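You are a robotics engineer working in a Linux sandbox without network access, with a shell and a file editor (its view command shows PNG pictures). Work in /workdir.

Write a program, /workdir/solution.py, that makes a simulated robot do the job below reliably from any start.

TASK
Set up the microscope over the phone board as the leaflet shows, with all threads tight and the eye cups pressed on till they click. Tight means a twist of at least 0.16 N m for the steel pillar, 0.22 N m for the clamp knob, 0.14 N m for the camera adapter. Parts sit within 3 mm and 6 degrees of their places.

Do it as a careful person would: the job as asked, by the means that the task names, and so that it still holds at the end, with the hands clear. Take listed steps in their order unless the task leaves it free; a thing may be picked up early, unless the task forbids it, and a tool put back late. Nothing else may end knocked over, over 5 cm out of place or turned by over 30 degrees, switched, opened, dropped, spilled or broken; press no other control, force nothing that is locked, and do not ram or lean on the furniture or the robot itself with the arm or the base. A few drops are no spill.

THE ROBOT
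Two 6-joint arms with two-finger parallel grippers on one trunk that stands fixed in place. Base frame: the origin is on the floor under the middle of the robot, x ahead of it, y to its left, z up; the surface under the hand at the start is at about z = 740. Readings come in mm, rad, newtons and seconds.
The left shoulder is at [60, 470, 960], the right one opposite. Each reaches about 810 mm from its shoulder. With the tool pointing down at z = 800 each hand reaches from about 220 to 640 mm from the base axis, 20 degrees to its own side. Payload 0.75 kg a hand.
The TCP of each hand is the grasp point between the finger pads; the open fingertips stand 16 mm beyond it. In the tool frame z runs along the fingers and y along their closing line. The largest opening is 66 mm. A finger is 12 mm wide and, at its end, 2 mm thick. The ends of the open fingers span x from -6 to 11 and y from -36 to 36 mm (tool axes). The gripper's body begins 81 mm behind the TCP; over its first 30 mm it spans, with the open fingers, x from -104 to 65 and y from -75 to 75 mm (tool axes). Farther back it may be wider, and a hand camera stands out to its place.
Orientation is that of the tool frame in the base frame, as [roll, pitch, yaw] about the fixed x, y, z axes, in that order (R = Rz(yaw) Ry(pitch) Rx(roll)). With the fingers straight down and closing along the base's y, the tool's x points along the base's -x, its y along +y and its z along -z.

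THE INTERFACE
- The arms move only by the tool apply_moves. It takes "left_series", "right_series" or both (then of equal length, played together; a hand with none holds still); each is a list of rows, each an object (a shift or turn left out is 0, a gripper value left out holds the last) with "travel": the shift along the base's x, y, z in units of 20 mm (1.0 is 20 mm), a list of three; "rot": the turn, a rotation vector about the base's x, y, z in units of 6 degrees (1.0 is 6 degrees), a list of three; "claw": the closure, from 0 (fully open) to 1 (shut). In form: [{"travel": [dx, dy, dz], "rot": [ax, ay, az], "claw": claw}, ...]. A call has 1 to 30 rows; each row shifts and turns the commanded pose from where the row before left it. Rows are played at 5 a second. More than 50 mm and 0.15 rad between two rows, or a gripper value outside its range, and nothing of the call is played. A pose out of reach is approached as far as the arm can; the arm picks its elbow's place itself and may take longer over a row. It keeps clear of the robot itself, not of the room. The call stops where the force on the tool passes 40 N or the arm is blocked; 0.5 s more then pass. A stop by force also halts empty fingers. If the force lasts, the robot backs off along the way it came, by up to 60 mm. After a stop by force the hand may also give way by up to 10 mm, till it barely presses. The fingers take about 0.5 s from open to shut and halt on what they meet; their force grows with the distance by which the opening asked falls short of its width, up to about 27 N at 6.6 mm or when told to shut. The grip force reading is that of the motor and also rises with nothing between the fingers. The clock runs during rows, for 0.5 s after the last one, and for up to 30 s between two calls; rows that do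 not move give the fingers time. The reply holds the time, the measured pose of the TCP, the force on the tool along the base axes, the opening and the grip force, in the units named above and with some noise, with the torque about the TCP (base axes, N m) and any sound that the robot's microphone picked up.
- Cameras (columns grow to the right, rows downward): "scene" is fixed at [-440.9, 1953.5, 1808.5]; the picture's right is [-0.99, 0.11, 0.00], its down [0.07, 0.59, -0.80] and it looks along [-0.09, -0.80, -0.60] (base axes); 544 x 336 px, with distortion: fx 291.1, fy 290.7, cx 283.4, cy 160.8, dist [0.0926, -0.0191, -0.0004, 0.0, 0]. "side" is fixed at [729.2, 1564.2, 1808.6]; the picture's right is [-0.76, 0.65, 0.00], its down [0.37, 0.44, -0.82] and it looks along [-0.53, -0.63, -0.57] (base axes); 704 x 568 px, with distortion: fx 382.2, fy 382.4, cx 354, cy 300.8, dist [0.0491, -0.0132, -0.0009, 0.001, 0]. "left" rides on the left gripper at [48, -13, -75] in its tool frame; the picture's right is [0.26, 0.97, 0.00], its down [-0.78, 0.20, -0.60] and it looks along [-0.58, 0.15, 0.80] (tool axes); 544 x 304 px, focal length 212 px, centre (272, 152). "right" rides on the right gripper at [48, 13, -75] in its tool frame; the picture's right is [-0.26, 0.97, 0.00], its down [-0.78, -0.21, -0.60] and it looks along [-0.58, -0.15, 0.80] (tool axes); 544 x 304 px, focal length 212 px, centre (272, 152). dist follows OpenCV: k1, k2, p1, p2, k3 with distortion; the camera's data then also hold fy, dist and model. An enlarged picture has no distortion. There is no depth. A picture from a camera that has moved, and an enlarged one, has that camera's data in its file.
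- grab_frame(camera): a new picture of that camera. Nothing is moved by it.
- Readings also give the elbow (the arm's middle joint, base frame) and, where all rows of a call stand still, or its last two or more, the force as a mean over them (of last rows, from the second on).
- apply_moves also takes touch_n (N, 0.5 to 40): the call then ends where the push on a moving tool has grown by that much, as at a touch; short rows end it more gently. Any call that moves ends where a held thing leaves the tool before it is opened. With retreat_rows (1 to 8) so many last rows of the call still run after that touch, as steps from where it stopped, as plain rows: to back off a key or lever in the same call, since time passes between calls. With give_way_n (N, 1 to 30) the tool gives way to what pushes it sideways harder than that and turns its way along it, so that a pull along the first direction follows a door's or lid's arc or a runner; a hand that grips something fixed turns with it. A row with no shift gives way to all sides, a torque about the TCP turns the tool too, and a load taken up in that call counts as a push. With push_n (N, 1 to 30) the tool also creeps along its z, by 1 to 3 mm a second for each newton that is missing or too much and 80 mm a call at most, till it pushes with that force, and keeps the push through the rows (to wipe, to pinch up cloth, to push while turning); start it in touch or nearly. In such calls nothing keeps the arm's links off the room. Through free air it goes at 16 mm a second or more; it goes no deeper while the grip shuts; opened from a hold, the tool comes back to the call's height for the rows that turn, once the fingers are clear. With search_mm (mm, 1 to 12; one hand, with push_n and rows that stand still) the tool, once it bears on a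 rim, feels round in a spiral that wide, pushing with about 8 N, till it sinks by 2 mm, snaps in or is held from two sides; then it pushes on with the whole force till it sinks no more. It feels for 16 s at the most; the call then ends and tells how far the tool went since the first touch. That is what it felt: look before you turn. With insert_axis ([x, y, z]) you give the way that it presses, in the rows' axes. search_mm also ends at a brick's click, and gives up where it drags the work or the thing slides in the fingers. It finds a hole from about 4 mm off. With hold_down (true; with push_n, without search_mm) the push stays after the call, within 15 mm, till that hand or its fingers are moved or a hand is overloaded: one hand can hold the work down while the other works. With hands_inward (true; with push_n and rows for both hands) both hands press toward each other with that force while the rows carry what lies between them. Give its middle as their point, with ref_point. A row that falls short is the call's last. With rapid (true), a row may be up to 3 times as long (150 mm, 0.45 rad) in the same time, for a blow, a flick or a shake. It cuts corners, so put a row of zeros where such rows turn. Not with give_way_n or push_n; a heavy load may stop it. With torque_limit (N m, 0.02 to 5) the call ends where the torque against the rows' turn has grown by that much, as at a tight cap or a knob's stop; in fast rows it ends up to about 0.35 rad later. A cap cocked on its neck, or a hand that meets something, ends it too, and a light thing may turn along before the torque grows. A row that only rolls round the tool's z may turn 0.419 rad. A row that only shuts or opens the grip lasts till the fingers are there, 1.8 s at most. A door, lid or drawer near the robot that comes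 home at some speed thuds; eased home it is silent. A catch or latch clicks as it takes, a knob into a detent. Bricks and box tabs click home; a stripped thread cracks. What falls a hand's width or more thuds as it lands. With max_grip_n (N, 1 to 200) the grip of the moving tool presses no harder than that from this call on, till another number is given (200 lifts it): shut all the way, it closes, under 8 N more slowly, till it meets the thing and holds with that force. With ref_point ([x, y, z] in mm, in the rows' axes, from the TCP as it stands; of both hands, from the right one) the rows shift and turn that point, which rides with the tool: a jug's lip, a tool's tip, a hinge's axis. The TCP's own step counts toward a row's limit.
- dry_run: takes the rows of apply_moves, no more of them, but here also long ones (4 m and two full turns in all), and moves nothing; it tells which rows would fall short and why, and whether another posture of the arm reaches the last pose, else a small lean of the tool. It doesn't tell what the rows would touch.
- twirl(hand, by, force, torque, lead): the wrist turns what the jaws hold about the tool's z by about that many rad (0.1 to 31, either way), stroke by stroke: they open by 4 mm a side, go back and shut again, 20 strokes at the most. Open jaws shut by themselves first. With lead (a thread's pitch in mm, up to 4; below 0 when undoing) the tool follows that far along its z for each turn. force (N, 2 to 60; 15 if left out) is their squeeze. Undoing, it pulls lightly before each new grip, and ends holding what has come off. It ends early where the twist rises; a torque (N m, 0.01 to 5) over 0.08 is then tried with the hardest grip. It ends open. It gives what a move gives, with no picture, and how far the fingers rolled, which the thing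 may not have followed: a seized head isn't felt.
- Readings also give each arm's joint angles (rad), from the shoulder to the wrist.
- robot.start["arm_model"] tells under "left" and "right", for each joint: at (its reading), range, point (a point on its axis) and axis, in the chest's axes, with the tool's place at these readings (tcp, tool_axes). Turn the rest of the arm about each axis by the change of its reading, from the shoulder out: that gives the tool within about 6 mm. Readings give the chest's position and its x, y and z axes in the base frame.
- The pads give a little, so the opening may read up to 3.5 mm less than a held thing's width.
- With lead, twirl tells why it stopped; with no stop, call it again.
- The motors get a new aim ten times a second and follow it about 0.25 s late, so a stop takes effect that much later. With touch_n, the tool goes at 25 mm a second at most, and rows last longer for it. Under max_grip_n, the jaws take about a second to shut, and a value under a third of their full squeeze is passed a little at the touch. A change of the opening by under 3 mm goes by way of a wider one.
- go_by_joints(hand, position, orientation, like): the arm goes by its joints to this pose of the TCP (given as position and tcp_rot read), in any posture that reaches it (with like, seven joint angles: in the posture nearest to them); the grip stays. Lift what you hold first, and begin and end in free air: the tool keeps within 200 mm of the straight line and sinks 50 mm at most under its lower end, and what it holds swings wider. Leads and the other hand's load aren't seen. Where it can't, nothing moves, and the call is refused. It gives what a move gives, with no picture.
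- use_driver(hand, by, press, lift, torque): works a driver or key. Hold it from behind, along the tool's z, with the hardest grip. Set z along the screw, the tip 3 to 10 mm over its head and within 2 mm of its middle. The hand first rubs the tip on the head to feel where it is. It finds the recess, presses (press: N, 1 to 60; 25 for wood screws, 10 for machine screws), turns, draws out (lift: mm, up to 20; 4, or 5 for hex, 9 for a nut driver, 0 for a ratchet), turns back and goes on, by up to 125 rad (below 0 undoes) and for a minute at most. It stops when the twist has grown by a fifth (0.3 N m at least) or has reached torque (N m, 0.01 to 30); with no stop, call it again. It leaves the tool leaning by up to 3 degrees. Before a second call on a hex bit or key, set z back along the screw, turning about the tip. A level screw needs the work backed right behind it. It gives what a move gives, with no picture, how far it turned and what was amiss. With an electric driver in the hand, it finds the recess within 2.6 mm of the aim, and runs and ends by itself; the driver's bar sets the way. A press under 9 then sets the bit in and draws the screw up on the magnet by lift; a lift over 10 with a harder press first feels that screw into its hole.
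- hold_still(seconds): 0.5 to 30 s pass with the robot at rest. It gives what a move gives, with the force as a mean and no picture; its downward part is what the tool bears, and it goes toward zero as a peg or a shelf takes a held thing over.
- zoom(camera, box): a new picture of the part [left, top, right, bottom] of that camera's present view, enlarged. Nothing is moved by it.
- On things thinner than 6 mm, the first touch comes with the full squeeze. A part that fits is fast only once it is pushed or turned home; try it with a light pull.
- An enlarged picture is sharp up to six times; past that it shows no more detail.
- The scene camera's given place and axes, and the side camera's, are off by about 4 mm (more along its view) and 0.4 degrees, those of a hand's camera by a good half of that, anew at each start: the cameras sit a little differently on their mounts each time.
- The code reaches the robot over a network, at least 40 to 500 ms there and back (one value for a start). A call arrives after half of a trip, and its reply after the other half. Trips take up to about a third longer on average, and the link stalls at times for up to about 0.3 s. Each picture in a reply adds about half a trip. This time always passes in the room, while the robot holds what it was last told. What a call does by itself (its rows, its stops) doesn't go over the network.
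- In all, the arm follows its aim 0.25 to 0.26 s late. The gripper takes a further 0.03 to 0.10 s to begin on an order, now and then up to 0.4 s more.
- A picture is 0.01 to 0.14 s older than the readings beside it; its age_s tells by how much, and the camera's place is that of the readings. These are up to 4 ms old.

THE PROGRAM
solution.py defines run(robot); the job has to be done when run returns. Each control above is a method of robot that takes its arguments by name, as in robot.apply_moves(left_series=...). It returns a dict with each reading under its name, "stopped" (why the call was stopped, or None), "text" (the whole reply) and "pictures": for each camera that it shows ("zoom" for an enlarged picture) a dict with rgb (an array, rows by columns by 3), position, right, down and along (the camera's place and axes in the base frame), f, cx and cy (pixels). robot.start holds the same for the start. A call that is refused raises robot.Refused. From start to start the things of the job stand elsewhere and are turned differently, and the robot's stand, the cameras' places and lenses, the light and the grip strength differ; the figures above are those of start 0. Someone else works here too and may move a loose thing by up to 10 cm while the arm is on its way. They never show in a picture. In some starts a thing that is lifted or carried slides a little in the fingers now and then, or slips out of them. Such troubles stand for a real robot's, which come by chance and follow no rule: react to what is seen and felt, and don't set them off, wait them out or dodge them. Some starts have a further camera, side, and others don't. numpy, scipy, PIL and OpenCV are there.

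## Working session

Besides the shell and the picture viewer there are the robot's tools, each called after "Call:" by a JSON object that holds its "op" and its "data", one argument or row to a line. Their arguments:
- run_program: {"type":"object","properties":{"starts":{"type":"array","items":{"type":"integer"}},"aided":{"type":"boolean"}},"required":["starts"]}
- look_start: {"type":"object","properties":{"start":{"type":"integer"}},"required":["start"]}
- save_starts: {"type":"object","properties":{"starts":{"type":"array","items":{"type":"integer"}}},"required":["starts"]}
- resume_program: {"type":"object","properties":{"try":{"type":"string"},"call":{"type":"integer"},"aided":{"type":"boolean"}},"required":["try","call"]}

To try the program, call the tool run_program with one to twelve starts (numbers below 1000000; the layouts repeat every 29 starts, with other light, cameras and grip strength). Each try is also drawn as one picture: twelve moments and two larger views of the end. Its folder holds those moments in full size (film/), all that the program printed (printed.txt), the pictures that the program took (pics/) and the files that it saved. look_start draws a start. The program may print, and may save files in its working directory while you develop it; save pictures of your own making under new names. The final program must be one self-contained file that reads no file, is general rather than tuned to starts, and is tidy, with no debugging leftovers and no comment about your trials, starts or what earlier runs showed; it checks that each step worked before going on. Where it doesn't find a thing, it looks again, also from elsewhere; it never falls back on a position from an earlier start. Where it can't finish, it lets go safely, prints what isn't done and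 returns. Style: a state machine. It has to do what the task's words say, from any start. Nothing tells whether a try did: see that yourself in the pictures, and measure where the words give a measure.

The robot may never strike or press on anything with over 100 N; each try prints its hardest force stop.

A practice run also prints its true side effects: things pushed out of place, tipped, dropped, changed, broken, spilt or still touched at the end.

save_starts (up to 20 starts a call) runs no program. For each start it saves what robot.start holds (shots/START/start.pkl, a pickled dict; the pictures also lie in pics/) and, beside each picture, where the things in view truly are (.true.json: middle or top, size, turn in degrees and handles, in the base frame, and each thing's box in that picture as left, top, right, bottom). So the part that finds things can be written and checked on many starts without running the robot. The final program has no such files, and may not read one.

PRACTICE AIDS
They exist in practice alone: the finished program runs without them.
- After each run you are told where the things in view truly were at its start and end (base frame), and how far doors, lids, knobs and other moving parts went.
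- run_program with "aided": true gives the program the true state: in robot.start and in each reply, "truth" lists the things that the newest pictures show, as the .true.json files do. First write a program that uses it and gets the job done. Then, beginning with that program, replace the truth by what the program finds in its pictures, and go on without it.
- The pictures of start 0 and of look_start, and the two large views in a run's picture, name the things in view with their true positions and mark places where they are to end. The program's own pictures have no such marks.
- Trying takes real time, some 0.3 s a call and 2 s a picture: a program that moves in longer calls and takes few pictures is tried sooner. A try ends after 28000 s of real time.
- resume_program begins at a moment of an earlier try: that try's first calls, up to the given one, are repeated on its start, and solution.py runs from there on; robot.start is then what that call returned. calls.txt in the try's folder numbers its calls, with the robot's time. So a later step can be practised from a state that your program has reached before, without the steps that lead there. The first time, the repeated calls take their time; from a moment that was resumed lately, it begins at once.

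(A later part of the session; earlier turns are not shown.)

```bash
cd /workdir; cat src/40_arm.py src/50_scene.py
```

```text
# --------------------------------------------------------------------------
# One arm: kinematics, the errors of its readings, and joint-level moves
# --------------------------------------------------------------------------

UPPER_ARM, FOREARM, HAND = np.array([59.55, 0, 300.0]), 300.0, 199.74
LOWEST = np.array([-3.0, -1.7, 0.48, -2.95, 0.14, -2.98])
HIGHEST = np.array([3.0, 1.235, 2.75, 2.95, 1.95, 2.98])
FRICTION, LOAD_FRICTION = np.array([4.9, 4.9, 6.9, 3.3, 1.8, 4.2]) / 1000, np.array([0, 0.41, 0, 0, 0, 0])
SOFTNESS = np.array([20.0, 3.3, 3.3, 18.0, 15.0, 60.0]) / 1000
STRENGTH, EASY, HARD = 0.043, 0.965, 0.985
JOINT_AXES = (2, 1, 1, 2, 1, 2)
LINKS = np.array([EYE, EYE, pose(p=UPPER_ARM), shift(0, 0, FOREARM), EYE, EYE, shift(0, 0, HAND)])
LEVERS = np.array([600.0, 600.0, 450.0, 150.0, 220.0, 90.0])
CAMERA, FRAME = np.array([47.7, -12.6, -75.0]), np.array([544.0, 304.0])


class Trouble(Exception):
    """A step did not go as planned; it may be tried again."""


class Blocked(Trouble):
    """A move was stopped on its way."""


def link_frames(q):
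    """Frames of the six joints and of the tool, seen from the shoulder (q may hold many postures)."""
    steps = np.tile(LINKS, q.shape[:-1] + (1, 1, 1))
    cos, sin = np.cos(q), np.sin(q)
    for k, axis in enumerate(JOINT_AXES):
        i, j = (axis + 1) % 3, (axis + 2) % 3
        steps[..., k, i, i] = steps[..., k, j, j] = cos[..., k]
        steps[..., k, j, i], steps[..., k, i, j] = sin[..., k], -sin[..., k]
    return list(itertools.accumulate((steps[..., k, :, :] for k in range(7)), np.matmul))


def jacobian(q):
    frames = link_frames(q)
    axes = np.array([T[:3, k] for T, k in zip(frames, JOINT_AXES)])
    levers = frames[6][:3, 3] - np.array([T[:3, 3] for T in frames[:6]])
    return np.vstack([np.cross(axes, levers).T, axes.T])


def joint_solution(T):
    """Joints for one or many tool poses seen from the shoulder, with the wrist bent forward."""
    wrist = T[..., :3, 3] - HAND * T[..., :3, 2]
    x, y, z = wrist[..., 0], wrist[..., 1], wrist[..., 2]
    upper, lean = norm(UPPER_ARM), np.arctan2(UPPER_ARM[0], UPPER_ARM[2])
    elbow = np.arccos(np.clip((x * x + y * y + z * z - upper ** 2 - FOREARM ** 2) / (2 * upper * FOREARM), -1, 1))
    q = np.zeros(T.shape[:-2] + (6,))
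    q[..., 0], q[..., 2] = np.arctan2(y, x), elbow + lean
    q[..., 1] = (np.arctan2(np.hypot(x, y), z) - lean
                 - np.arctan2(FOREARM * np.sin(elbow), upper + FOREARM * np.cos(elbow)))
    M = np.swapaxes(link_frames(q)[2][..., :3, :3], -1, -2) @ T[..., :3, :3]
    q[..., 3] = np.arctan2(M[..., 1, 2], M[..., 0, 2])
    q[..., 4] = np.arccos(np.clip(M[..., 2, 2], -1, 1))
    q[..., 5] = np.arctan2(M[..., 2, 1], -M[..., 2, 0])
    return q


def leeway(q):
    """How far each posture is from the nearest joint limit or singular pose, in rad."""
    return (np.minimum(q - LOWEST, HIGHEST - q) * (1, 3, 1, 1, 1, 1)).min(-1)


def sag(q):
    """How far the arm's own weight turns each joint beyond its aim."""
    frames = link_frames(q)
    upper, fore = np.sin(q[..., 1] + 0.196), np.sin(q[..., 1] + q[..., 2])
    hand = (frames[6][..., :3, 2] * frames[0][..., :3, 0]).sum(-1)
    elbow, none = 0.0098 * fore + 0.0012 * hand, 0 * hand
    return np.stack([none, 0.017 * upper + elbow, elbow, none, 0.002 * hand, none], -1)


def strain(q, weight):
    """The share of its strength that the shoulder needs to raise the arm with this load in the hand."""
    reach = np.linalg.norm(link_frames(q)[6][..., :2, 3], axis=-1)
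    return (sag(q)[..., 1] + SOFTNESS[1] * weight * reach / 1000) / STRENGTH


class Arm:
    def __init__(self, rig, name, side):
        self.rig, self.name = rig, name
        self.shoulder = np.array([60.0, 470.0 * side, 960.0])
        self.signs = np.array([-side, 1, 1, -side, 1, -side])
        self.errors = np.zeros(15)
        self.read(rig.robot.start)
        first = rig.robot.start["pictures"][name]
        self.given_mount = pose((inv(self.read_tool) @ camera_pose(first))[:3, :3], CAMERA * (1, side, 1))
        self.given_shift = (camera_pose(first) - self.read_tool @ self.given_mount)[:3, 3]
        self.tint = Picture(first, camera_pose(first), finger_bodies(inv(self.mount()), self.opening)).table_tint()
        self.aim = self.goal = self.q
        self.trim = np.zeros(6)
        self.claw, self.held, self.parked = OPEN, None, False
        self.home = self.solve(shift(300, 430 * side, 1080) @ turn_y(np.pi))

    def read(self, reply):
        self.read_tool = pose(Rotation.from_euler("xyz", reply[self.name + "_tcp_rot"]).as_matrix(),
                              reply[self.name + "_position"])
        self.q = joint_solution(pose(p=-self.shoulder) @ self.read_tool)
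        self.opening, self.grip = reply[self.name + "_grip_width"], reply[self.name + "_grip_force"]
        self.force = np.array(reply.get(self.name + "_mean force", reply[self.name + "_wrist_force"]))
        self.moment = np.array(reply[self.name + "_moment"])

    @property
    def load(self):
        return self.held.weight if self.held else 0.0

    def tool(self, q=None, errors=None):
        """The tool's true pose at these joint readings."""
        errors = self.errors if errors is None else errors
        return pose(p=self.shoulder + errors[6:9]) @ link_frames((self.q if q is None else q) + errors[:6])[6]

    def mount(self, errors=None):
        return self.given_mount @ nudge((self.errors if errors is None else errors)[9:])

    def solve(self, T):
        """Joint readings at which the tool is truly at T."""
        return wrap(joint_solution(pose(p=-self.shoulder - self.errors[6:9]) @ T) - self.errors[:6])

    def balls(self, postures, opening, load=None):
        """For each posture, balls (x, y, z, radius) that fill the hand, its load and the forearm."""
        frames = link_frames(postures + self.errors[:6])
        finger = FINGER_BALLS + (0, opening / 2, 0, 0)
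        hand = [finger, finger * (1, -1, 1, 1), PALM_BALLS, np.r_[apply(self.given_mount, (0, 0, -10)), 21]]
        hand = np.vstack(hand + ([] if load is None else [load]))
        groups = [(frames[6], hand), (frames[2], FOREARM_BALLS)]
        middles = [b[:, :3] @ np.swapaxes(T[:, :3, :3], 1, 2) + T[:, None, :3, 3] for T, b in groups]
        radii = np.r_[hand[:, 3], FOREARM_BALLS[:, 3]]
        return np.concatenate(middles, 1) + self.shoulder + self.errors[6:9], radii

    def camera(self, q=None):
        return self.tool(q) @ self.mount()

    def line(self, A, B, step=8.0):
        """Joints along the straight way from A to B, or None where there is no such way."""
        change = offset(A, B)
        count = int(max(norm(change[:3]) / step, norm(change[3:]) / 0.05)) + 2
        path = self.solve(np.array([between(A, B, t) for t in np.linspace(0, 1, count)]))
        return path if leeway(path).min() > -0.06 and abs(np.diff(path, axis=0)).max() < 0.5 else None

    @staticmethod
    def timed(path, speed):
        """One posture for each row along the path, easing in and out (speed in mm/s)."""
        dense = np.vstack([path[0]] + [np.linspace(a, b, int(abs(b - a).max() / 0.04) + 2)[1:]
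                                       for a, b in zip(path, path[1:])])
        tools = link_frames(dense)[6]
        turns = Rotation.from_matrix(tools[1:, :3, :3] @ np.swapaxes(tools[:-1, :3, :3], 1, 2)).magnitude()
        rows = np.max([np.linalg.norm(np.diff(tools[:, :3, 3], axis=0), axis=1) / min(speed / 5, 38),
                       turns / min(speed / 500, 0.115), abs(np.diff(dense, axis=0)).max(1) / 0.2], axis=0) + 1e-9
        marks = np.r_[0, np.cumsum(rows)]
        count = int(marks[-1] + 1) + (2 if marks[-1] > 1.5 else 0)
        pace = np.minimum(np.minimum(np.arange(count) + 1, count - np.arange(count)) * 0.34, 1)
        times = np.cumsum(pace) / pace.sum() * marks[-1]
        return list(np.array([np.interp(times, marks, column) for column in dense.T]).T)

    def give(self, q, force, at):
        """How far a force (N, base axes) at a point of the tool frame turns each joint."""
        lever = link_frames(q)[6][:3, :3] @ at
        return SOFTNESS * (jacobian(q).T @ np.r_[force, np.cross(lever, force)]) / 1000

    def follow(self, postures, opening=None, push=None):
        """Plays one posture a row. Each joint is aimed off by its sag and, while it has to move, by its
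        friction; `push` is a force that the held part is to press with."""
        self.claw = self.claw if opening is None else opening
        load = -self.load * UP, apply(self.held.T, self.held.thing.shape.middle) if self.held else np.zeros(3)
        rest, aims = self.q, [self.aim]
        for q in postures:
            way, bend = np.sign(q - rest) * (abs(q - rest) * LEVERS > 0.4), sag(q) + self.give(q, *load)
            rest, friction, pressing = np.where(way, q, rest), FRICTION + LOAD_FRICTION * abs(bend), 0
            if push is not None:
                pressing = self.give(q, push, self.held.T[:3, 3])
                way = np.where(abs(pressing) > friction / 4, np.sign(pressing), way)
            aims.append(rest - bend + friction * way + pressing + self.trim)
        rows = self.rows(link_frames(np.array(aims))[6])
        for first in range(0, len(rows), 30):
            reply = self.rig.call("apply_moves", **{self.name + "_series": rows[first:first + 30]})
            if reply["stopped"] or any("reach" in key for key in reply):
                self.goal, self.aim = self.q, self.q - sag(self.q) - self.give(self.q, *load)
                raise Blocked(f"the {self.name} arm was stopped: {reply['stopped']}")
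        self.goal, self.aim = postures[-1], aims[-1]
        log_move(self, way, load, push, len(rows))  # DEV

    def rows(self, tools):
        """The rows that lead through these commanded poses."""
        rows, claw = [], float(np.clip(1 - self.claw / OPEN, 0, 1))
        for before, after in zip(tools, tools[1:]):
            travel, turn = (after - before)[:3, 3] / 20, rotvec(after[:3, :3] @ before[:3, :3].T) / (6 * DEG)
            parts = int(max(norm(travel) / 2.4, norm(turn) / 1.38)) + 1
            rows += parts * [{"travel": (travel / parts).tolist(), "rot": (turn / parts).tolist(), "claw": claw}]
        return rows

    def fingers(self, *openings):
        """Works the fingers while the arm stays where it is."""
        for opening in openings:
            self.follow([self.q], opening)

    def travel(self, corners, opening=None):
        postures, self.trim = [], np.zeros(6)
        for a, b in zip([self.goal] + corners, corners):
            heavy = b[1] < a[1] and strain(np.linspace(a, b, 9), self.load).max() > 0.92
            postures += self.timed((a, b), 60 if heavy else 190)
        self.follow(postures, opening)

    def slide(self, T, speed, push=None):
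        path = self.line(self.tool(self.goal), T)
        if path is None:
            raise Trouble(f"the {self.name} arm cannot go straight on")
        self.follow(self.timed(path, speed), push=push)

    def miss(self):
        """How far the fingers are off their goal."""
        change = offset(self.tool(self.goal), self.tool())
        return norm(change[:3]) + 40 * norm(change[3:])

    def reach(self, T, limit, speed=60.0):
        """Goes straight to a tool pose in free air, and aims at it again till the miss is under the
        limit, which grows with each try."""
        self.slide(T, speed)
        if self.miss() > 10:
            raise Blocked(f"something is in the {self.name} hand's way")
        for k in range(7):
            if self.miss() < limit * (1 + k / 4):
                break
            self.correct(0.25)
            self.follow([self.goal])

    def correct(self, share):
        self.trim = np.clip(self.trim + share * (self.goal - self.q), -0.008, 0.008)

    def sync(self):
        """Rows are relative, so the robot's command drifts off the aim; its own joint move brings it back."""
        T = pose(p=self.shoulder) @ link_frames(self.aim)[6]
        with contextlib.suppress(Trouble):
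            self.rig.call("go_by_joints", hand=self.name, position=T[:3, 3].tolist(),
                          orientation=Rotation.from_matrix(T[:3, :3]).as_euler("xyz").tolist(),
                          like=np.insert(self.aim * self.signs, 2, 0).tolist())
        log_move(self, None, None, None, 0)  # DEV

    def snap(self, points=None, box=None):
        """A picture of this hand's camera, enlarged round the given points or to a box of pixels."""
        if points is not None:
            local = apply(inv(self.camera()), points)
            pixels = self.rig.lens * local[:, :2] / np.maximum(local[:, 2:], 10) + FRAME / 2
            low, high = np.clip(pixels.min(0), 0, FRAME), np.clip(pixels.max(0), 0, FRAME)
            half = FRAME / 2 * np.clip(((high - low) / FRAME).max(), 0.2, 1)
            middle = np.clip((low + high) / 2, half, FRAME - half)
            box = np.r_[middle - half, middle + half].tolist()
        if box is None:
            data = self.rig.call("grab_frame", camera=self.name)["pictures"][self.name]
        else:
            data = self.rig.call("zoom", camera=self.name, box=box)["pictures"]["zoom"]
        q = joint_solution(pose(p=-self.shoulder - self.given_shift) @ camera_pose(data) @ inv(self.given_mount))
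        picture = Picture(data, self.camera(q), finger_bodies(inv(self.mount()), self.opening), self.tint)
        picture.q, picture.tool = q, self.tool(q)
        return picture


def camera_pose(data):
    u, _, v = np.linalg.svd(np.array([data["right"], data["down"], data["along"]], float).T)
    return pose(u @ v, data["position"])


class Rig:
    """The robot with its two arms and its latest readings."""

    def __init__(self, robot):
        self.robot, self.lens, self.clicks = robot, robot.start["pictures"]["right"]["f"], 0
        self.right, self.left = Arm(self, "right", -1), Arm(self, "left", 1)
        self.arms = [self.right, self.left]

    def blank(self, T, blockers, rows=304):
        """A picture without content, for telling what a hand's camera would show."""
        return Picture({"rgb": np.zeros((rows, 544, 3), np.uint8), "f": self.lens, "cx": 272, "cy": 152}, T, blockers)

    def call(self, tool, **arguments):
        try:
            reply = getattr(self.robot, tool)(**arguments)
        except self.robot.Refused as reason:
            raise Trouble(f"{tool} was refused: {reason}") from None
        for arm in self.arms:
            if arm.name + "_position" in reply:
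                arm.read(reply)
        self.clicks += "snap" in reply["text"] or "click" in reply["text"]
        return reply


# --------------------------------------------------------------------------
# The scene: what stands where, and ways through it
# --------------------------------------------------------------------------

class Thing(Body):
    """A part of the kit or another known thing. Once mounted, it has the pose `seat` on its `host`."""

    def __init__(self, name, T):
        super().__init__(SHAPES[name], T)
        self.name, self.weight, self.host, self.seat = name, WEIGHTS.get(name, 0.3), None, None
        self.turned, self.twists = 0.0, []

    def bottom(self):
        return apply(self.T, self.shape.skin[:, :3])[:, 2].min()

    def chain(self):
        return [self] + (self.host.chain() if self.host else [])


def block(low, high, T=EYE):
    """A space that the arms keep out of."""
    return Body(Shape(1e4).box(low, high, GREY).done(), T)


class Scene:
    FAR = 50.0

    def __init__(self):
        self.base, self.things, self.blocks = None, [], []
        self.trunk = block((-300, -560, 0), (180, 560, 832))
        for y in (470, -470):
            self.trunk.shape.lathe([(100, 832, 940, GREY)], shift(60, y, 0))
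        self.random = np.random.default_rng(1)

    def named(self, name):
        return [thing for thing in self.things if thing.name == name]

    def mount(self, thing, host, seat):
        thing.host, thing.seat = host, seat
        for each in sorted(self.things, key=lambda t: len(t.chain())):
            if each.host:
                each.T = each.host.T @ each.seat

    def stand(self):
        """The base and all that is mounted on it, hosts first."""
        return sorted((t for t in self.things if t.chain()[-1] is self.base), key=lambda t: len(t.chain()))

    def follow(self, thing, change):
        """Lets a part of the stand take as much of a small change as its seat allows."""
        slides = thing.name in ("base", "stage mat", "phone board", "brass washer")
        step = nudge(change * (slides, slides, 0, 0, 0, thing.name not in ROUND))
        thing.T = thing.T @ step
        self.mount(thing, thing.host, thing.host and thing.seat @ step)

    def slide(self, change, point, share):
        """Moves the base over the table by a share of what a change of pose does at a point."""
        moved = pose(p=point + share * (apply(change, point) - point) * (1, 1, 0))
        moved = moved @ turn_z(share * heading(change)) @ pose(p=-point)
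        self.base.T = moved @ self.base.T
        self.mount(self.base, None, None)

    def obstacles(self, *without):
        return [self.trunk] + self.blocks + [t for t in self.things if not any(t is w for w in without)]

    def gaps(self, middles, radii, bodies):
        """The least distance of each row of balls to the table and to each of the bodies."""
        radii = np.broadcast_to(radii, middles.shape[:-1])
        gaps = [(middles[..., 2] - radii).min(-1) - TABLE]
        low, high = middles.min((0, 1)) - radii.max() - self.FAR, middles.max((0, 1)) + radii.max() + self.FAR
        for body in bodies:
            if norm(body.middle - np.clip(body.middle, low, high)) < body.shape.size:
                near = ((middles - body.middle) ** 2).sum(-1) < (body.shape.size + radii + self.FAR) ** 2
                gap = np.full(radii.shape, self.FAR)
                gap[near] = body.shape.distance(apply(inv(body.T), middles[near])) - radii[near]
                gaps.append(gap.min(-1))
        return np.minimum(gaps, self.FAR)

    def clearance(self, arm, postures, opening):
        """For each posture, the free space round the arm and what it holds."""
        middles, radii = arm.balls(postures, opening, arm.held and arm.held.balls())
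        return self.gaps(middles, radii, self.obstacles(arm.held and arm.held.thing)).min(0)

    def room(self, arm, postures, opening):
        """Like clearance, but the end of the shoulder's strength counts as an obstacle too."""
        spare = np.maximum(600 * (1 - strain(postures, arm.load)), 1)
        return np.minimum(self.clearance(arm, postures, opening), spare)

    def route(self, arm, target, opening=None, margin=22.0):
        """Corners of a free way in joint space from where the arm is to the target."""
        start, opening = arm.goal, max(arm.opening, opening or 0)
        ends = np.array([start, target])
        tight = self.room(arm, ends, opening) - 1.5

        def length(a, b):
            return np.linalg.norm((a - b) * LEVERS, axis=-1)

        def free(a, b):
            way = np.linspace(a, b, int(length(a, b) / 12) + 2)
            need = np.minimum((tight + growth * length(way[:, None], ends)).min(1), margin)
            return all((self.room(arm, way[part], opening) > need[part]).all()
                       for part in (slice(2, None, 6), slice(None)) if len(way[part]))

        def near(q, reach):
            steps = self.random.normal(size=(14, 6)) * (0.4, 0.4, 0.5, 0.5, 0.5, 0.5) + (0, -0.7, 0, 0, 0, 0)
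            exits = arm.solve(np.array([arm.tool(q) @ shift(0, 0, -250 * reach), shift(0, 0, 250 * reach) @ arm.tool(q)]))
            options = np.vstack([exits[abs(exits - q).max(1) < 1], q + reach * steps])
            return [v for v in np.clip(options, LOWEST + 0.1, HIGHEST - 0.1) if free(q, v)]

        for growth in (0.12, 0.05, 0.01):
            if free(start, target):
                return [target]
            firsts, lasts, tried = [start], [target], {(0, 0)}
            for reach in (0.15, 0.3, 0.5, 0.8, 0.4, 1.1):
                firsts, lasts = firsts + near(start, reach), lasts + near(target, reach)
                pairs = sorted(set(itertools.product(range(len(firsts)), range(len(lasts)))) - tried,
                               key=lambda p: (length(start, firsts[p[0]]) + length(firsts[p[0]], lasts[p[1]])
                                              + length(lasts[p[1]], target)))
                for i, j in pairs[::max(1, len(pairs) // 40)]:
                    tried.add((i, j))
                    if free(firsts[i], lasts[j]):
                        return [firsts[i]] * (i > 0) + [lasts[j]] * (j > 0) + [target]
        raise Trouble(f"there is no free way for the {arm.name} arm")

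    def go(self, arm, target, opening=None):
        """Takes the arm to a posture, once the other one is out of the way."""
        for other in arm.rig.arms:
            if other is not arm:
                self.park(other)
        arm.parked = False
        arm.travel(self.route(arm, target, opening), opening)
        arm.sync()

    def park(self, arm):
        if not arm.parked:
            arm.travel(self.route(arm, arm.home))
            arm.sync()
            arm.parked = True

    def viewpoints(self, arm, point, near, far, opening, slant=50 * DEG, above=8 * DEG, margin=22.0):
        """Free postures from which the hand's camera has the point a little above its picture's middle."""
        count, draw = 4000, self.random.uniform
        angles = np.c_[draw(-np.pi, np.pi, count), np.pi - slant * np.sqrt(draw(0, 1, count)), draw(-np.pi, np.pi, count)]
        cameras = np.tile(EYE, (count, 1, 1))
        cameras[:, :3, :3] = Rotation.from_euler("ZYZ", angles).as_matrix()
        cameras[:, :3, 3] = point - cameras[:, :3, 2] * draw(near, far, (count, 1))
        postures = arm.solve(cameras @ turn_x(-above) @ inv(arm.mount()))
        postures = postures[(leeway(postures) > 0.2) & (abs(postures[:, 3]) < 1.9) & (postures[:, 4] < 1.7)][:400]
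        return postures[self.room(arm, postures, opening) > margin] if len(postures) else postures
```

```bash
cd /workdir; cat src/55_calibration.py src/60_survey.py
```

```text
# --------------------------------------------------------------------------
# Calibration: the readings are off by degrees, so each arm learns its errors
# from views of its own fingers and of the fixed base
# --------------------------------------------------------------------------

class Calibration:
    ARM_SPREAD = np.r_[0.02, 0.015, 0.02, 0.06, 0.06, 0.06, [4.0] * 3, [2.0] * 3, [0.3 * DEG] * 3]
    SCATTER = spread(0.35, 0.35, 0.12, 0.12)

    def __init__(self, rig, base):
        self.arms, self.base, self.first_guess, self.views = rig.arms, base, base.T, []
        self.prior = np.r_[self.ARM_SPREAD, self.ARM_SPREAD, 40.0, 40.0, 8 * DEG]
        self.state, self.cov = np.zeros(33), np.diag(self.prior ** 2)

    def base_pose(self, state):
        return self.first_guess @ shift(*state[30:32], 0) @ turn_z(state[32])

    def camera(self, arm, q, state):
        """The camera's pose as seen from the base, or from the tool if q is None."""
        errors = state[15 * self.arms.index(arm):][:15]
        return (EYE if q is None else inv(self.base_pose(state)) @ arm.tool(q, errors)) @ arm.mount(errors)

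    def slope(self, arm, q):
        """How the camera's pose, in its own axes, follows the unknown errors."""
        back, J = inv(self.camera(arm, q, self.state)), np.zeros((6, 33))
        for k in np.r_[15 * self.arms.index(arm) + np.arange(15), 30:33]:
            D = (back @ self.camera(arm, q, self.state + 1e-5 * np.eye(33)[k]) - EYE) / 1e-5
            J[:, k] = np.r_[D[:3, 3], D[2, 1], D[0, 2], D[1, 0]]
        return J

    def doubt(self, arm, q):
        """Covariance of the camera's pose at this posture."""
        J = self.slope(arm, q)
        return J @ self.cov @ J.T + self.SCATTER

    def learn_fingers(self, arm, picture):
        """Fits the camera to the ends of its own open fingers; tells whether they were seen well."""
        picture.T, picture.blockers, fingers = arm.given_mount, [], finger_bodies(EYE, arm.opening)
        fit = Fit([picture], fingers, [Unknown(picture.T, spread(2.5, 2.5, 0.3, 0.3), [picture])])
        fit.run()
        note("fingers", arm.name, fit.share(fingers[0]), fit.share(fingers[1]), offset(arm.given_mount, picture.T), fit=fit)  # DEV
        good = min(fit.share(finger) for finger in fingers) > 0.6
        if good:
            self.add(arm, None, picture.T, fit.seen, spread(0.15, 0.2, 0.05, 0.05))
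        return good

    def learn(self, arm, picture, others=()):
        """Fits the camera to the base in the picture; tells whether that gave a good view."""
        unknown = Unknown(picture.T, 2 * self.doubt(arm, picture.q) + spread(2, 2, 0.4, 0.4), [picture])
        fit = Fit([picture], [self.base], [unknown], others)
        fit.glance(0)
        fit.run(4)
        note("learn", arm.name, fit.share(self.base), fit.surprise, fit=fit)  # DEV
        good = fit.share(self.base) > 0.62 and fit.support[id(self.base)][0] > 60
        if good:
            self.add(arm, picture.q, inv(self.base.T) @ picture.T, fit.seen, self.SCATTER)
        return good

    def add(self, arm, q, seen, sharpness, scatter):
        self.views.append((arm, q, seen, np.linalg.inv(np.linalg.inv(sharpness + 1e-4 * np.eye(6)) + scatter)))
        for robust in (0, 0, 1, 1):
            info, pull = np.diag(self.prior ** -2), -self.state / self.prior ** 2
            for seer, q, seen, weight in self.views:
                miss, J = offset(self.camera(seer, q, self.state), seen), self.slope(seer, q)
                weight = weight / (1 + robust * miss @ weight @ miss / 25)
                info, pull = info + J.T @ weight @ J, pull + J.T @ weight @ miss
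            self.cov = np.linalg.inv(info)
            self.state = self.state + self.cov @ pull
        self.base.T = self.base_pose(self.state)
        for k, each in enumerate(self.arms):
            each.errors = self.state[15 * k:15 * k + 15]

    def count(self, arm, fingers=False):
        return sum(seer is arm and (q is None) == fingers for seer, q, _, _ in self.views)

    def most_telling(self, arm, postures):
        """The posture whose view would teach the most, without going far for it."""
        def gain(q):
            return np.linalg.slogdet(self.doubt(arm, q))[1] - norm((q - arm.goal) * LEVERS) / 500
        return max(postures[:25], key=gain)


# --------------------------------------------------------------------------
# Finding things on the table
# --------------------------------------------------------------------------

def resting(name, lies, turns):
    """The ways a thing may stand, with its middle over the origin."""
    poses = [turn_z(a * DEG) @ T for T in lies for a in turns]
    return np.array([shift(*-apply(T, SHAPES[name].middle)[:2], 0) @ T for T in poses])


@functools.lru_cache(None)
def toppled(name):
    """The likeliest ways in which a part that has fallen over comes to rest; a flat one does not."""
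    shape, wobbles = SHAPES[name], 0.1 * unit(np.random.default_rng(0).normal(size=(30, 3)))
    middle = shape.patches[:, :3].mean(0)
    hull = ConvexHull(np.vstack([shape.skin[:, :3], shape.edges[:, :3]]) - middle)
    lies, scale = [], (0, 0, 1.5) if name in ROUND else 1
    for *down, depth in hull.equations[np.argsort(-hull.equations[:, 3])]:
        steady = (unit(down + wobbles) @ hull.points[hull.vertices].T).max(1).min() > -depth - 0.1
        if steady and all(norm((T[2, :3] + down) * scale) > 0.45 for T in [EYE] + lies):
            R = Rotation.align_vectors([-UP], [down])[0].as_matrix()
            lies.append(pose(R, (-depth - R[2] @ middle) * UP))
    return lies[:7 * (shape.high[2] > 10)]


HALF, FULL = range(0, 180, 12), range(0, 360, 12)
LYING = [shift(0, 0, 5.2) @ turn_x(side * 87 * DEG) for side in (1, -1)]
RESTS = {name: resting(name, *ways) for name, ways in {
    **{name: ([EYE], [0]) for name in SHAPES},
    "stage mat": ([EYE], HALF), "board rest": ([EYE], HALF), "lamp holder": ([EYE], HALF),
    "phone board": ([shift(0, 0, 12)], FULL), "spot lamp": (LYING, FULL),
    "focus arm": ([EYE], FULL), "microscope head": ([EYE], FULL), "leaflet": ([EYE], range(-21, 22, 3)),
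}.items()}
LOPSIDED = ("phone board", "spot lamp", "focus arm", "microscope head")
ROUND = [name for name, poses in RESTS.items() if len(poses) == 1 and name != "base"]


def table_grid(step, low=(150, -760), high=(880, 520)):
    x, y = np.meshgrid(np.arange(low[0], high[0], step), np.arange(low[1], high[1], step), indexing="ij")
    return np.stack([x, y, np.full(x.shape, TABLE)], -1)


def lying(T):
    return abs(T[2, 2]) < 0.95


def looseness(thing, across, spin):
    """An unknown for a thing that rests on the table, turning about its middle."""
    lean = 5.0 if lying(thing.T) and thing.name != "leaflet" else 0.6
    spin = 0.01 if thing.name in ROUND and not lying(thing.T) else spin
    return Unknown(pose(p=thing.middle), spread(across, 0.7 + lean / 2, lean, spin), [thing])


class Search:
    """Explains the colours in some pictures by things that stand on the table."""

    STEP = 6

    def __init__(self, pictures, known, low=None, fallen=False):
        self.pictures, self.known, self.refuted, self.fallen = pictures, [], [], fallen
        self.cells = table_grid(self.STEP)
        views, bare = self.votes([picture.odds for picture in pictures])
        self.seen, self.bare = views > 0, bare > 0
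        self.low = self.table_edges() if low is None else low
        self.busy = cv2.dilate((bare < 0.55 * views).astype(np.uint8), np.ones((5, 5))) > 0
        self.odds = []
        for picture in pictures:
            rays, eye = picture.rays(2), picture.T[:3, 3]
            ground = eye + rays * ((TABLE - eye[2]) / np.minimum(rays[..., 2:], -1e-3))
            self.odds.append(picture.odds * np.pad((ground[..., :2] > self.low).all(-1) & (ground[..., 0] < 1100), 1))
        for thing in known:
            self.explain(thing)

    def votes(self, odds):
        """For each cell, how many pictures show it, and how many show it as bare table."""
        views, bare = np.zeros((2,) + self.cells.shape[:2])
        for picture, planes in zip(self.pictures, odds):
            local = apply(inv(picture.T), self.cells)
            pixels = picture.project(local)
            table = picture.sample(planes[-1], pixels / 2 + 0.75)[..., 0]
            seen = picture.inside(pixels) & (local[..., 2] > 20) & (table != 0)
            views, bare = views + seen, bare + seen * (table > 0)
        return views, bare

    def table_edges(self):
        """The x and the y from which on the cells are mostly bare."""
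        lines = self.cells[:, 0, 0], self.cells[0, :, 1]
        shares = [self.bare.sum(k) / (self.seen.sum(k) + 3) for k in (1, 0)]
        firsts = [np.argmax(np.convolve(share > 0.5, np.ones(5), "valid") > 4.5) for share in shares]
        return np.array([line[first] for line, first in zip(lines, firsts)])

    def strange(self):
        """The cells that are neither bare nor explained."""
        views, bare = self.votes(self.odds)
        return cv2.morphologyEx(((views > 0) & (bare == 0)).astype(np.uint8), cv2.MORPH_OPEN, np.ones((3, 3)))

    def blocks(self):
        """The wall beside the table, and low blocks over whatever else lies on it."""
        found = [block((-200, self.low[1] - 200, 0), (1200, self.low[1] + 3, 1600))]
        for x, y, wide, high, area in cv2.connectedComponentsWithStats(self.strange())[2][1:]:
            if area * self.STEP ** 2 > 2500 and area > 0.4 * wide * high:
                found.append(block(self.cells[y, x], self.cells[y + high - 1, x + wide - 1] + 45 * UP))
        return found

    def explain(self, thing):
        """Takes the thing's pixels out of the evidence for others."""
        self.known.append(thing)
        self.bare |= self.seen & (thing.shape.distance(apply(inv(thing.T), self.cells + 6 * UP)) < 8)
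        for picture, odds in zip(self.pictures, self.odds):
            eye = apply(inv(thing.T), picture.T[:3, 3])
            rays = picture.rays(2) @ thing.T[:3, :3]
            covered = thing.shape.hides(eye, eye + 1500 * rays.reshape(-1, 3), 1.5).reshape(rays.shape[:2])
            odds[:, 1:-1, 1:-1] *= ~covered

    def score(self, name, poses):
        total, middles = np.zeros(len(poses)), poses[:, :3, :3] @ SHAPES[name].middle + poses[:, :3, 3]
        for picture, odds in zip(self.pictures, self.odds):
            local = apply(inv(picture.T), middles)
            border = -picture.f * SHAPES[name].size / np.maximum(local[:, 2:], 20)
            near = np.flatnonzero((local[:, 2] > 20) & picture.inside(picture.project(local), border))
            for part in np.array_split(near, len(near) // 2000 + 1):
                total[part] += picture.likeness(SHAPES[name], poses[part], odds)
        return total

    def openness(self, radius):
        """For each cell, the share of bare table in a ring round it."""
        steps = np.arange(-15, 16) * self.STEP
        ring = (abs(np.hypot(steps, steps[:, None]) - radius - 10) < 8).astype(np.float32)
        bare, seen = (cv2.filter2D(cells.astype(np.float32), -1, ring) for cells in (self.bare, self.seen))
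        return np.clip(bare / (seen + 1), 0, 1)

    def rests(self, name):
        """The poses to be tried for one kind of thing, in groups that lie on the same side."""
        others = [] if not self.fallen else [EYE] if name == "phone board" else toppled(name)
        return [RESTS[name]] + [resting(name, [T], FULL if lying(T) or name not in ROUND else [0]) for T in others]

    def candidates(self, name, rests, where, count):
        """The best places for one kind of thing."""
        usable = np.zeros(self.busy.shape, bool)
        every = int(SHAPES[name].size / 90 + 1.4)
        usable[::every, ::every] = True
        for place in [place for kind, place in self.refuted if kind == name]:
            usable &= np.linalg.norm(self.cells[..., :2] - place, axis=-1) > 20
        usable &= self.cells[..., 0] > 600 if name == "leaflet" else self.seen if name in ROUND else self.busy
        usable &= where(self.cells) & (self.cells[..., :2] > self.low + 5).all(-1)
        alone = self.openness(min(SHAPES[name].size, 70))[usable] ** (3 * (name != "leaflet"))
        places, alone = self.cells[usable][alone > 0.02], alone[alone > 0.02]
        poses = np.repeat(rests[None], len(places), 0)
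        poses[..., :3, 3] += places[:, None]
        scores = self.score(name, poses.reshape(-1, 4, 4)).reshape(poses.shape[:2]) * alone[:, None]
        found = []
        for _ in range(count):
            if not scores.size or scores.max() <= 0:
                break
            place = places[scores.max(1).argmax()]
            near = np.linalg.norm(places - place, axis=1) < max(25, 0.6 * SHAPES[name].size)
            for _ in range(1 + (name in LOPSIDED or lying(rests[0]))):
                i, j = np.unravel_index((scores * near[:, None]).argmax(), scores.shape)
                found.append((name, self.polish(name, poses[i, j]), place[:2]))
                scores[np.ix_(near, rests[:, :3, 1:3].reshape(-1, 6) @ poses[i, j, :3, 1:3].ravel() > 1.5)] = 0
            scores[near] = 0
        return found

    def polish(self, name, T):
        rng, middle = np.random.default_rng(0), pose(p=apply(T, SHAPES[name].middle))
        for size in (1.0, 0.4):
            steps = rng.normal(size=(60, 6)) * size * (3.5, 3.5, 0, 0, 0, 0.08 * (name not in ROUND or lying(T)))
            poses = np.concatenate([[T], middle @ nudges(steps) @ inv(middle) @ T])
            T = poses[self.score(name, poses).argmax()]
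        return T

    def confirm(self, name, T):
        """Fits the edges; returns the thing and the share of its edges that are there."""
        thing = Thing(name, T)
        evidence = np.array([p.likeness(thing.shape, T[None], odds)[0] for p, odds in zip(self.pictures, self.odds)])
        pictures = [self.pictures[k] for k in np.argsort(-evidence)[:2] if evidence[k] > 0.1 * evidence.max()]
        unknowns = [looseness(thing, max(3.0, thing.shape.size / 25), 5.0)]
        unknowns += [Unknown(p.T, spread(0.7, 0.7, 0.15, 0.15), [p]) for p in pictures[1:]]
        fit = Fit(pictures, [thing], unknowns, self.known)
        fit.run(2)
        note("confirm", name, thing.T[:3, 3], fit.share(thing), fit=fit)  # DEV
        for unknown in unknowns[1:]:
            unknown.place(unknown.start)
        return thing, fit.share(thing)

    def find(self, names, where, least):
        """Those of the named things of whose edges the pictures show the `least` share; big ones first."""
        missing, found = list(names), []
        for size in (150, 60, 0, 0, 0, 0, 0):
            kinds = [name for name in dict.fromkeys(missing) if SHAPES[name].size > size]
            options = [option for name in kinds for rests in self.rests(name)
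                       for option in self.candidates(name, rests, where, 2 + missing.count(name))]
            checked = {}
            while options:
                weights = [self.score(name, T[None])[0] * checked.get(id(T), (None, 0.9))[1] ** 2
                           * (1 if T[2, 2] > 0.95 or not self.fallen else 0.85) for name, T, _ in options]
                name, T, place = options[int(np.argmax(weights))]
                if max(weights) < 40:
                    break
                if id(T) not in checked:
                    checked[id(T)] = self.confirm(name, T)
                    if checked[id(T)][1] > least:
                        continue
                thing, share = checked[id(T)]
                if share > least and not any(self.overlap(thing, other) for other in self.known):
                    note("found", name, thing.T[:3, 3], max(weights), share)  # DEV
                    raised = name == "phone board" and bool(thing.T[2, 3] > TABLE + 7)
                    for each in [thing] + [Thing("board rest", thing.T @ shift(0, 0, -12))] * raised:
                        found.append(each)
                        self.explain(each)
                    missing.remove(name)
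                options = [o for o in options if o[0] in missing and o[1] is not T]
                self.refuted.append((name, place))
        return found

    @staticmethod
    def overlap(thing, other):
        inner = apply(inv(other.T) @ thing.T, thing.shape.patches[:, :3] - thing.shape.patches[:, 3:6])
        return (other.shape.distance(inner) < 0).mean() > 0.15
```

```bash
cd /workdir; cat src/70_plan.py
```

```text
# --------------------------------------------------------------------------
# Planning: how to hold each part, and by which stops it gets to its place
# --------------------------------------------------------------------------

class Hold:
    """A way to hold a part: the tool's pose in the part's frame, and the width between the pads."""

    def __init__(self, point, bite, width, azimuth, tilt, dislike=0.0):
        pad = (3.6 + 3 * np.sign(tilt) * (bite < 3), 0, TIP - bite)
        self.T = shift(*point) @ turn_z(azimuth * DEG) @ turn_y((180 - tilt) * DEG) @ shift(*-np.array(pad))
        self.point, self.pad, self.width, self.tilt = np.array(point, float), shift(*pad), width, tilt
        self.opening = min(OPEN, width + 18, 1.6 * width)
        self.cost, self.firm = (tilt / (25 if bite < 3 else 70)) ** 2 + 0.6 * (tilt < 0) + dislike, dislike < 2


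def holds(name, *ways):
    """Those of the given ways at which the hand fits round the part."""
    every = [Hold(point, bite, width, azimuth, tilt, *more) for point, bite, width, azimuths, tilts, *more in ways
             for azimuth in azimuths for tilt in tilts]

    def fits(hold):
        finger = np.vstack([FINGER_BALLS + (0, width / 2 + 0.6, 0, 0) for width in (hold.width, hold.opening)])
        balls = np.vstack([finger, finger * (1, -1, 1, 1), PALM_BALLS, (48, 0, -80, 28)])
        return (SHAPES[name].distance(apply(hold.T, balls[:, :3])) > balls[:, 3]).all()
    return [hold for hold in every if fits(hold)]


TILTS, STEEP = (-40, -25, -12, 0, 12, 22, 32, 42), (-35, -20, 0, 15, 25, 35, 45, 55)
FALLEN = (-135, -90, -60, -45, 48, 65, 90, 135, 180)
HOLDS = {name: holds(name, *ways) for name, ways in {
    "stage mat": [((0, 0, 3), 1.5, 56, [90], TILTS)],
    "phone board": [((0, 0, 1.4), 1.2, 26, [90, 270], TILTS)],
    "spot lamp": [((0, 0, 38), 4, 13.8, (68, 78, 90, 102, 112, 248, 258, 270, 282, 292),
                   (-90, -70, -42, 35, 50, 70, 90)),
                  ((0, 0, 28), 3.2, 13.8, (68, 80, 90, 100, 112, 248, 260, 270, 280, 292), (-58, -50, 50, 60)),
                  ((0, 0, 38), 4, 13.8, [*range(-50, 51, 10), *range(130, 231, 10)], (-55, -42, 50, 70)),
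                  ((0, 0, 38), 4, 13.8, (75, 90, 105, 255, 270, 285), (-130, -110, 110, 130), 2.0),
                  ((0, 0, 23), 3.5, 13.8, (75, 90, 105, 255, 270, 285), (-130, -110, -90, 90, 110, 130), 2.0)],
    "steel pillar": [((0, 0, 85), 10, 28, [0], (33, 39, 45, 52)), ((0, 0, 140), 6, 19.9, [0], (0, 30, 55, 63, 70), 2.0),
                     ((0, 0, 146), 6, 19.9, [0], (77, 85), 2.0),
                     ((0, 0, 70), 6, 28, [0], (-90, -60, 60, 75, 90, 115), 2.0)],
    "red collar": [((0, 0, 12), 7, 36, [0], STEEP), ((0, 0, 12), 5, 36, [0], FALLEN, 2.0)],
    "focus arm": [((-14, 0, 30), 5, 32, [0, 180], TILTS + (50, 56)),
                  ((0, 0, 24), 9, 36, [-30, -15, 15, 30, 150, 165, 195, 210], TILTS, 1.9),
                  ((-14, 0, 19), 4, 32, [0, 180], FALLEN, 2.0)]
    + [((-37, y, 22), 7, 30, [90, 270], (-25, 22, 42, 90), 6.0) for y in (27.5, -27.5)],
    "brass washer": [((0, 0, 2.2), 1.3, 32, [0], TILTS)],
    "clamp knob": [((0, 0, 15.5), 5, 39.6, [0], STEEP), ((0, 0, 16), 4, 39.6, [0], FALLEN, 2.0)],
    "microscope head": [((14, 0, 80), 10, 55.2, [0, 180], TILTS), ((PORT_X, 0, 103.5), 4, 25.8, range(0, 360, 30), TILTS),
                        ((0, 0, 34), 6, 49.6, range(0, 360, 45), (-90, 65, 90), 2.0),
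                        ((14, 0, 74), 8, 55.2, [0, 180], FALLEN, 2.0)],
    "camera adapter": [((0, 0, 19), 8, 30, [0], STEEP), ((0, 0, 19), 5, 30, [0], FALLEN, 2.0)],
    "blue camera": [((0, 0, 34), 8, 38, [0], STEEP), ((0, 0, 34), 5, 38, [0], FALLEN, 2.0)],
    "eyepiece": [((0, 0, 33), 7, 30, [0], STEEP), ((0, 0, 33), 5, 30, [0], FALLEN, 2.0)],
    "eye cup": [((0, 0, 12), 3.5, 36, [0], TILTS), ((0, 0, 11), 3.5, 36, [0], FALLEN, 2.0)],
}.items()}
GUIDES = holds("microscope head", ((14, 0, 80), 10, 55.2, [0, 180], TILTS),
               ((PORT_X, 0, 125), 8, 30, range(0, 360, 15), (60, 68, 76, 84), 2.0))
SPIN = 15 * DEG
BACK = 45.0


def symmetries(name):
    turns = np.arange(24) * SPIN if name in ROUND else [0, np.pi] if name == "stage mat" else [0]
    return np.array([turn_z(a) for a in turns])


class Place:
    """Where a part may rest: on the table, or on a host from which it comes free `rise` mm higher.
    A thread takes it at the height `catch`."""

    def __init__(self, seat, host=None, rise=0.0, catch=0.0, pitch=0.0, twist=0.0, click=False):
        self.seat, self.host, self.rise = seat, host, rise
        self.catch, self.pitch, self.twist, self.click = catch, pitch, twist, click

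    @property
    def T(self):
        return self.host.T @ self.seat if self.host else self.seat

    @property
    def shallow(self):
        return self.rise < 4

    def lifted(self, height):
        """The change of pose that draws a part off this place."""
        return pose(p=height * (self.T[:3, 2] if self.host else UP))


class Leg:
    """One carry. `pick` and `put` are the turns about its own axis at which the part is met. Its `goal`
    starts where the place was `sighted`; `gap` is the room that the hand has there."""

    def __init__(self, thing, arm, hold, source, pick, target, put):
        self.thing, self.arm, self.hold = thing, arm, hold
        self.source, self.pick, self.target, self.put = source, pick, target, put
        self.goal = self.sighted = target.T @ put
        self.gap, self.tries, self.fast = 0.0, 0, not (target.twist or target.click)

    def tool(self, height):
        """The tool's pose that has the held part so far over its goal."""
        return self.goal @ shift(0, 0, height) @ inv(self.arm.held.T)

    def foot(self):
        """Where the held part is, seen from its goal."""
        return (inv(self.goal) @ self.arm.tool() @ self.arm.held.T)[:3, 3]

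    def comply(self):
        """Moves the goal most of the way to where the place has pushed and tilted the part."""
        level = shift(0, 0, self.foot()[2])
        miss = offset(self.goal @ level, self.arm.tool() @ self.arm.held.T)
        self.goal = self.goal @ level @ nudge(miss * (0.6, 0.6, 0, 0.3, 0.3, 0)) @ inv(level)


def swings(scene, arm, thing, hold, seat, catch):
    """From each of 72 turns round a thread's axis: how far the hand can swing clockwise, and how far back."""
    turns, free = np.array([turn_z(k * SPIN / 3) for k in range(72)]), np.ones(72, bool)
    for height in (0, catch):
        q = arm.solve(seat @ shift(0, 0, height) @ turns @ hold.T)
        free &= (leeway(q) > 0.12) & (abs(q - np.roll(q, 1, 0)).max(1) < 0.45)
        free &= scene.gaps(*arm.balls(q, hold.opening), scene.obstacles(thing)).min(0) > 2
    return [np.cumprod([np.roll(free, way * k) for k in range(1, 37)], axis=0).sum(0) * SPIN / 3 for way in (1, -1)]


class Planner:
    STOP = 5.0

    def __init__(self, rig, scene):
        self.arms, self.scene, self.failures, self.daring = rig.arms, scene, [], 0

    def awkwardness(self, arm, tools, opening, obstacles, weight=0.0):
        """A cost for each row of tool poses; infinite where one is out of reach or in the way of something.
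        The more `daring`, the narrower are the margins."""
        q = arm.solve(tools)
        free = leeway(q).min(1)
        good = (free > 0.06 - 0.015 * self.daring) & (abs(np.diff(q, axis=1)).max((1, 2)) < 1.3)
        cost = np.where(good, 4 * np.exp(-np.maximum(free, -0.1) / 0.13), np.inf)
        cost += 170 * np.maximum(strain(q[:, 1], weight) - HARD, 0)
        if good.any():
            gaps = self.scene.gaps(*arm.balls(q[good].reshape(-1, 6), opening), obstacles)
            gaps = gaps.reshape(len(gaps), good.sum(), -1).min(2)
            tightness = 3 * np.exp(-np.maximum(gaps, 0) / 6) - 4 * np.minimum(gaps, 0)
            cost[good] += np.where(gaps > -2 - 0.6 * self.daring, tightness, np.inf).sum(0)
        for failed, T in self.failures:
            cost += 6 * (failed is arm) * (abs(tools[:, 0] - T) * (1, 1, 1, 0.015) < 0.3).all((1, 2))
        return cost

    def costs(self, thing, place, obstacles=None, options=None):
        """The cost of meeting the part at a place, for each arm, hold and symmetry."""
        obstacles = obstacles or self.scene.obstacles(thing)
        options, turns = options or HOLDS[thing.name], symmetries(thing.name)
        tools = place.T @ turns @ np.array([hold.T for hold in options])[:, None]
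        tools = np.stack([tools @ shift(0, 0, -BACK), tools, place.lifted(place.rise + 25) @ tools], 2)
        costs = np.zeros((len(self.arms),) + tools.shape[:2])
        for opening in {hold.opening for hold in options}:
            same = np.array([hold.opening == opening for hold in options])
            for k, arm in enumerate(self.arms):
                cost = self.awkwardness(arm, tools[same].reshape(-1, 3, 4, 4), opening, obstacles, thing.weight)
                costs[k, same] = cost.reshape(-1, len(turns))
        return costs

    def ends(self, thing, target):
        """Like costs, but for building the part in: that takes a firm hold, and room to swing for a thread."""
        costs = self.costs(thing, target) + np.array([0, 2.0])[:, None, None]
        costs[:, [not hold.firm for hold in HOLDS[thing.name]]] = np.inf
        for k, h in zip(*np.nonzero(np.isfinite(costs.min(2)) & bool(target.twist))):
            swing = swings(self.scene, self.arms[k], thing, HOLDS[thing.name][h], target.T, target.catch)[0][::3]
            costs[k, h] += np.where(swing < 40 * DEG, np.inf, 12 / np.clip(swing, 0.1, 3) - 4)
        return costs

    def aside(self, leg, bare):
        """A leg that takes the held part to the handiest free spot on the table, or else back."""
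        actual, k = copy.copy(leg.hold), self.arms.index(leg.arm)
        actual.T = inv(leg.arm.held.T)
        places = [place for place in self.stops(leg.thing, bare, [leg.arm], leg.thing.name in ROUND) if not place.host]
        for hold in (actual, leg.hold):
            costs = np.array([self.costs(leg.thing, place, options=[hold])[k, 0] for place in places])
            if np.isfinite(costs).any():
                stop, turn = np.unravel_index(costs.argmin(), costs.shape)
                return Leg(leg.thing, leg.arm, leg.hold, leg.source, leg.pick, places[stop],
                           symmetries(leg.thing.name)[turn])
        if leg.source.host:
            raise Trouble(f"there is nowhere to put the {leg.thing.name} down")
        return Leg(leg.thing, leg.arm, leg.hold, leg.source, leg.pick, leg.source, leg.pick)

    def guide(self, head, target):
        """The handiest way to grip the mounted head and move it to its place."""
        def cost(way):
            arm, hold = way
            tools = np.array([[head.T @ hold.T @ shift(0, 0, -back) for back in (BACK, BACK / 2, 0)]])
            return self.awkwardness(arm, tools, hold.opening, self.scene.obstacles(head))[0] + hold.cost
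        arm, hold = min(itertools.product(self.arms, GUIDES), key=cost)
        if not np.isfinite(cost((arm, hold))):
            raise Trouble("the head cannot be gripped")
        note("guide", arm.name, hold.width, hold.tilt, GUIDES.index(hold), cost((arm, hold)))  # DEV
        return Leg(head, arm, hold, Place(head.seat, head.host, 44), EYE, target, EYE)

    def stops(self, thing, bare, arms, wide=False):
        """Places where the part may be put down on its way, in reach of the given arms; a `wide` choice
        has more of them, and tighter ones."""
        count, least = (24, 10) if wide else (12 if thing.name in ROUND else 7, 16)
        rest = LYING[int(thing.T[2, 1] < 0)] if thing.name == "spot lamp" else EYE
        turns = [0] if thing.name in ROUND else range(0, 180 if thing.name == "stage mat" else 360, 30)
        rests = resting(thing.name, [rest], turns)
        if thing.name in ROUND and thing.T[2, 2] < 0.5:
            rests = np.vstack([rests, resting(thing.name, filter(lying, toppled(thing.name)), range(0, 360, 45))])
        reach = np.max([np.linalg.norm(bare - arm.shoulder, axis=1) for arm in arms], axis=0)
        bare, reach = bare[reach < 730], reach[reach < 730]
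        patches, others = thing.shape.patches[::5, :3], self.scene.obstacles(thing)
        room = np.array([self.scene.gaps(bare[:, None] + apply(T, patches), 0.0, others)[1:].min(0, initial=Scene.FAR)
                         for T in rests])
        merit = np.minimum(room.max(0), 40) - 0.15 * abs(reach - 520) - 0.5 * np.maximum(280 - bare[:, 0], 0)
        merit[room.max(0) < least] = -np.inf
        places = []
        for _ in range(count):
            if merit.max(initial=-np.inf) > -np.inf:
                k = merit.argmax()
                merit[np.linalg.norm(bare - bare[k], axis=1) < 45] = -np.inf
                places += [Place(pose(p=bare[k]) @ T) for T in rests[room[:, k] >= least]]
        if thing.name == "spot lamp":
            base = self.scene.base
            for y in (SOCKET_Y, -SOCKET_Y):
                seat = shift(STAGE_X, y, SOCKET_FLOOR)
                if not any(t.host is base and t is not thing and norm(t.seat[:3, 3] - seat[:3, 3]) < 5
                           for t in self.scene.things):
                    places += [Place(seat @ turn_z(a * np.pi / 2), base, 15.3) for a in range(4)]
        return places

    def plan(self, thing, source, target, bare, direct=None, wide=False):
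        """The cost and the first leg of the cheapest way from the source to the target.
        `direct` says whether the part must, or must not, get there in one carry."""
        own = np.array([hold.cost for hold in HOLDS[thing.name]]) + np.array([[0.0], [0.3]])
        at_source, at_target = self.costs(thing, source), self.ends(thing, target)
        picks, puts = at_source.min(2) + own, at_target.min(2) + own
        places, costs = [target], [at_target]
        roundabout = (picks + puts - own).min() > puts.min() + self.STOP + 2
        if np.isfinite(picks.min()) and not direct and (roundabout or direct is False):
            arms = [self.arms[ends.min(1).argmin()] for ends in (picks, puts)]
            places += self.stops(thing, bare, arms, wide) + (self.stops(thing, bare, arms[1:]) if wide else [])
            costs += [self.costs(thing, place) + 2.0 * bool(place.host) for place in places[1:]]
        least = np.array([cost.min(2) for cost in costs]).reshape(len(places), -1)
        hops = np.array([(row + least + own.ravel()).min(1) for row in least]) + self.STOP
        onward = np.r_[0, np.full(len(places) - 1, np.inf)]
        for _ in range(3):
            onward = np.minimum(onward, (hops + onward).min(1))
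        totals = picks.ravel() + least + onward[:, None]
        if direct is False:
            totals[0] = np.inf
        if totals.min() > 30 and not (direct or wide):
            return self.plan(thing, source, target, bare, direct, True)
        stop, way = np.unravel_index(totals.argmin(), totals.shape)
        k, h = np.unravel_index(way, own.shape)
        turns = symmetries(thing.name)
        leg = Leg(thing, self.arms[k], HOLDS[thing.name][h], source, turns[at_source[k, h].argmin()],
                  places[stop], turns[costs[stop][k, h].argmin()])
        leg.info = ("plan", thing.name, self.arms[k].name, "tilt", HOLDS[thing.name][h].tilt, "hold", h, "total", totals.min(), "pick", at_source[k, h].min(), "put", costs[stop][k, h].min(), "stop", stop, places[stop].T[:3, 3])  # DEV
        return totals.min(), leg
```

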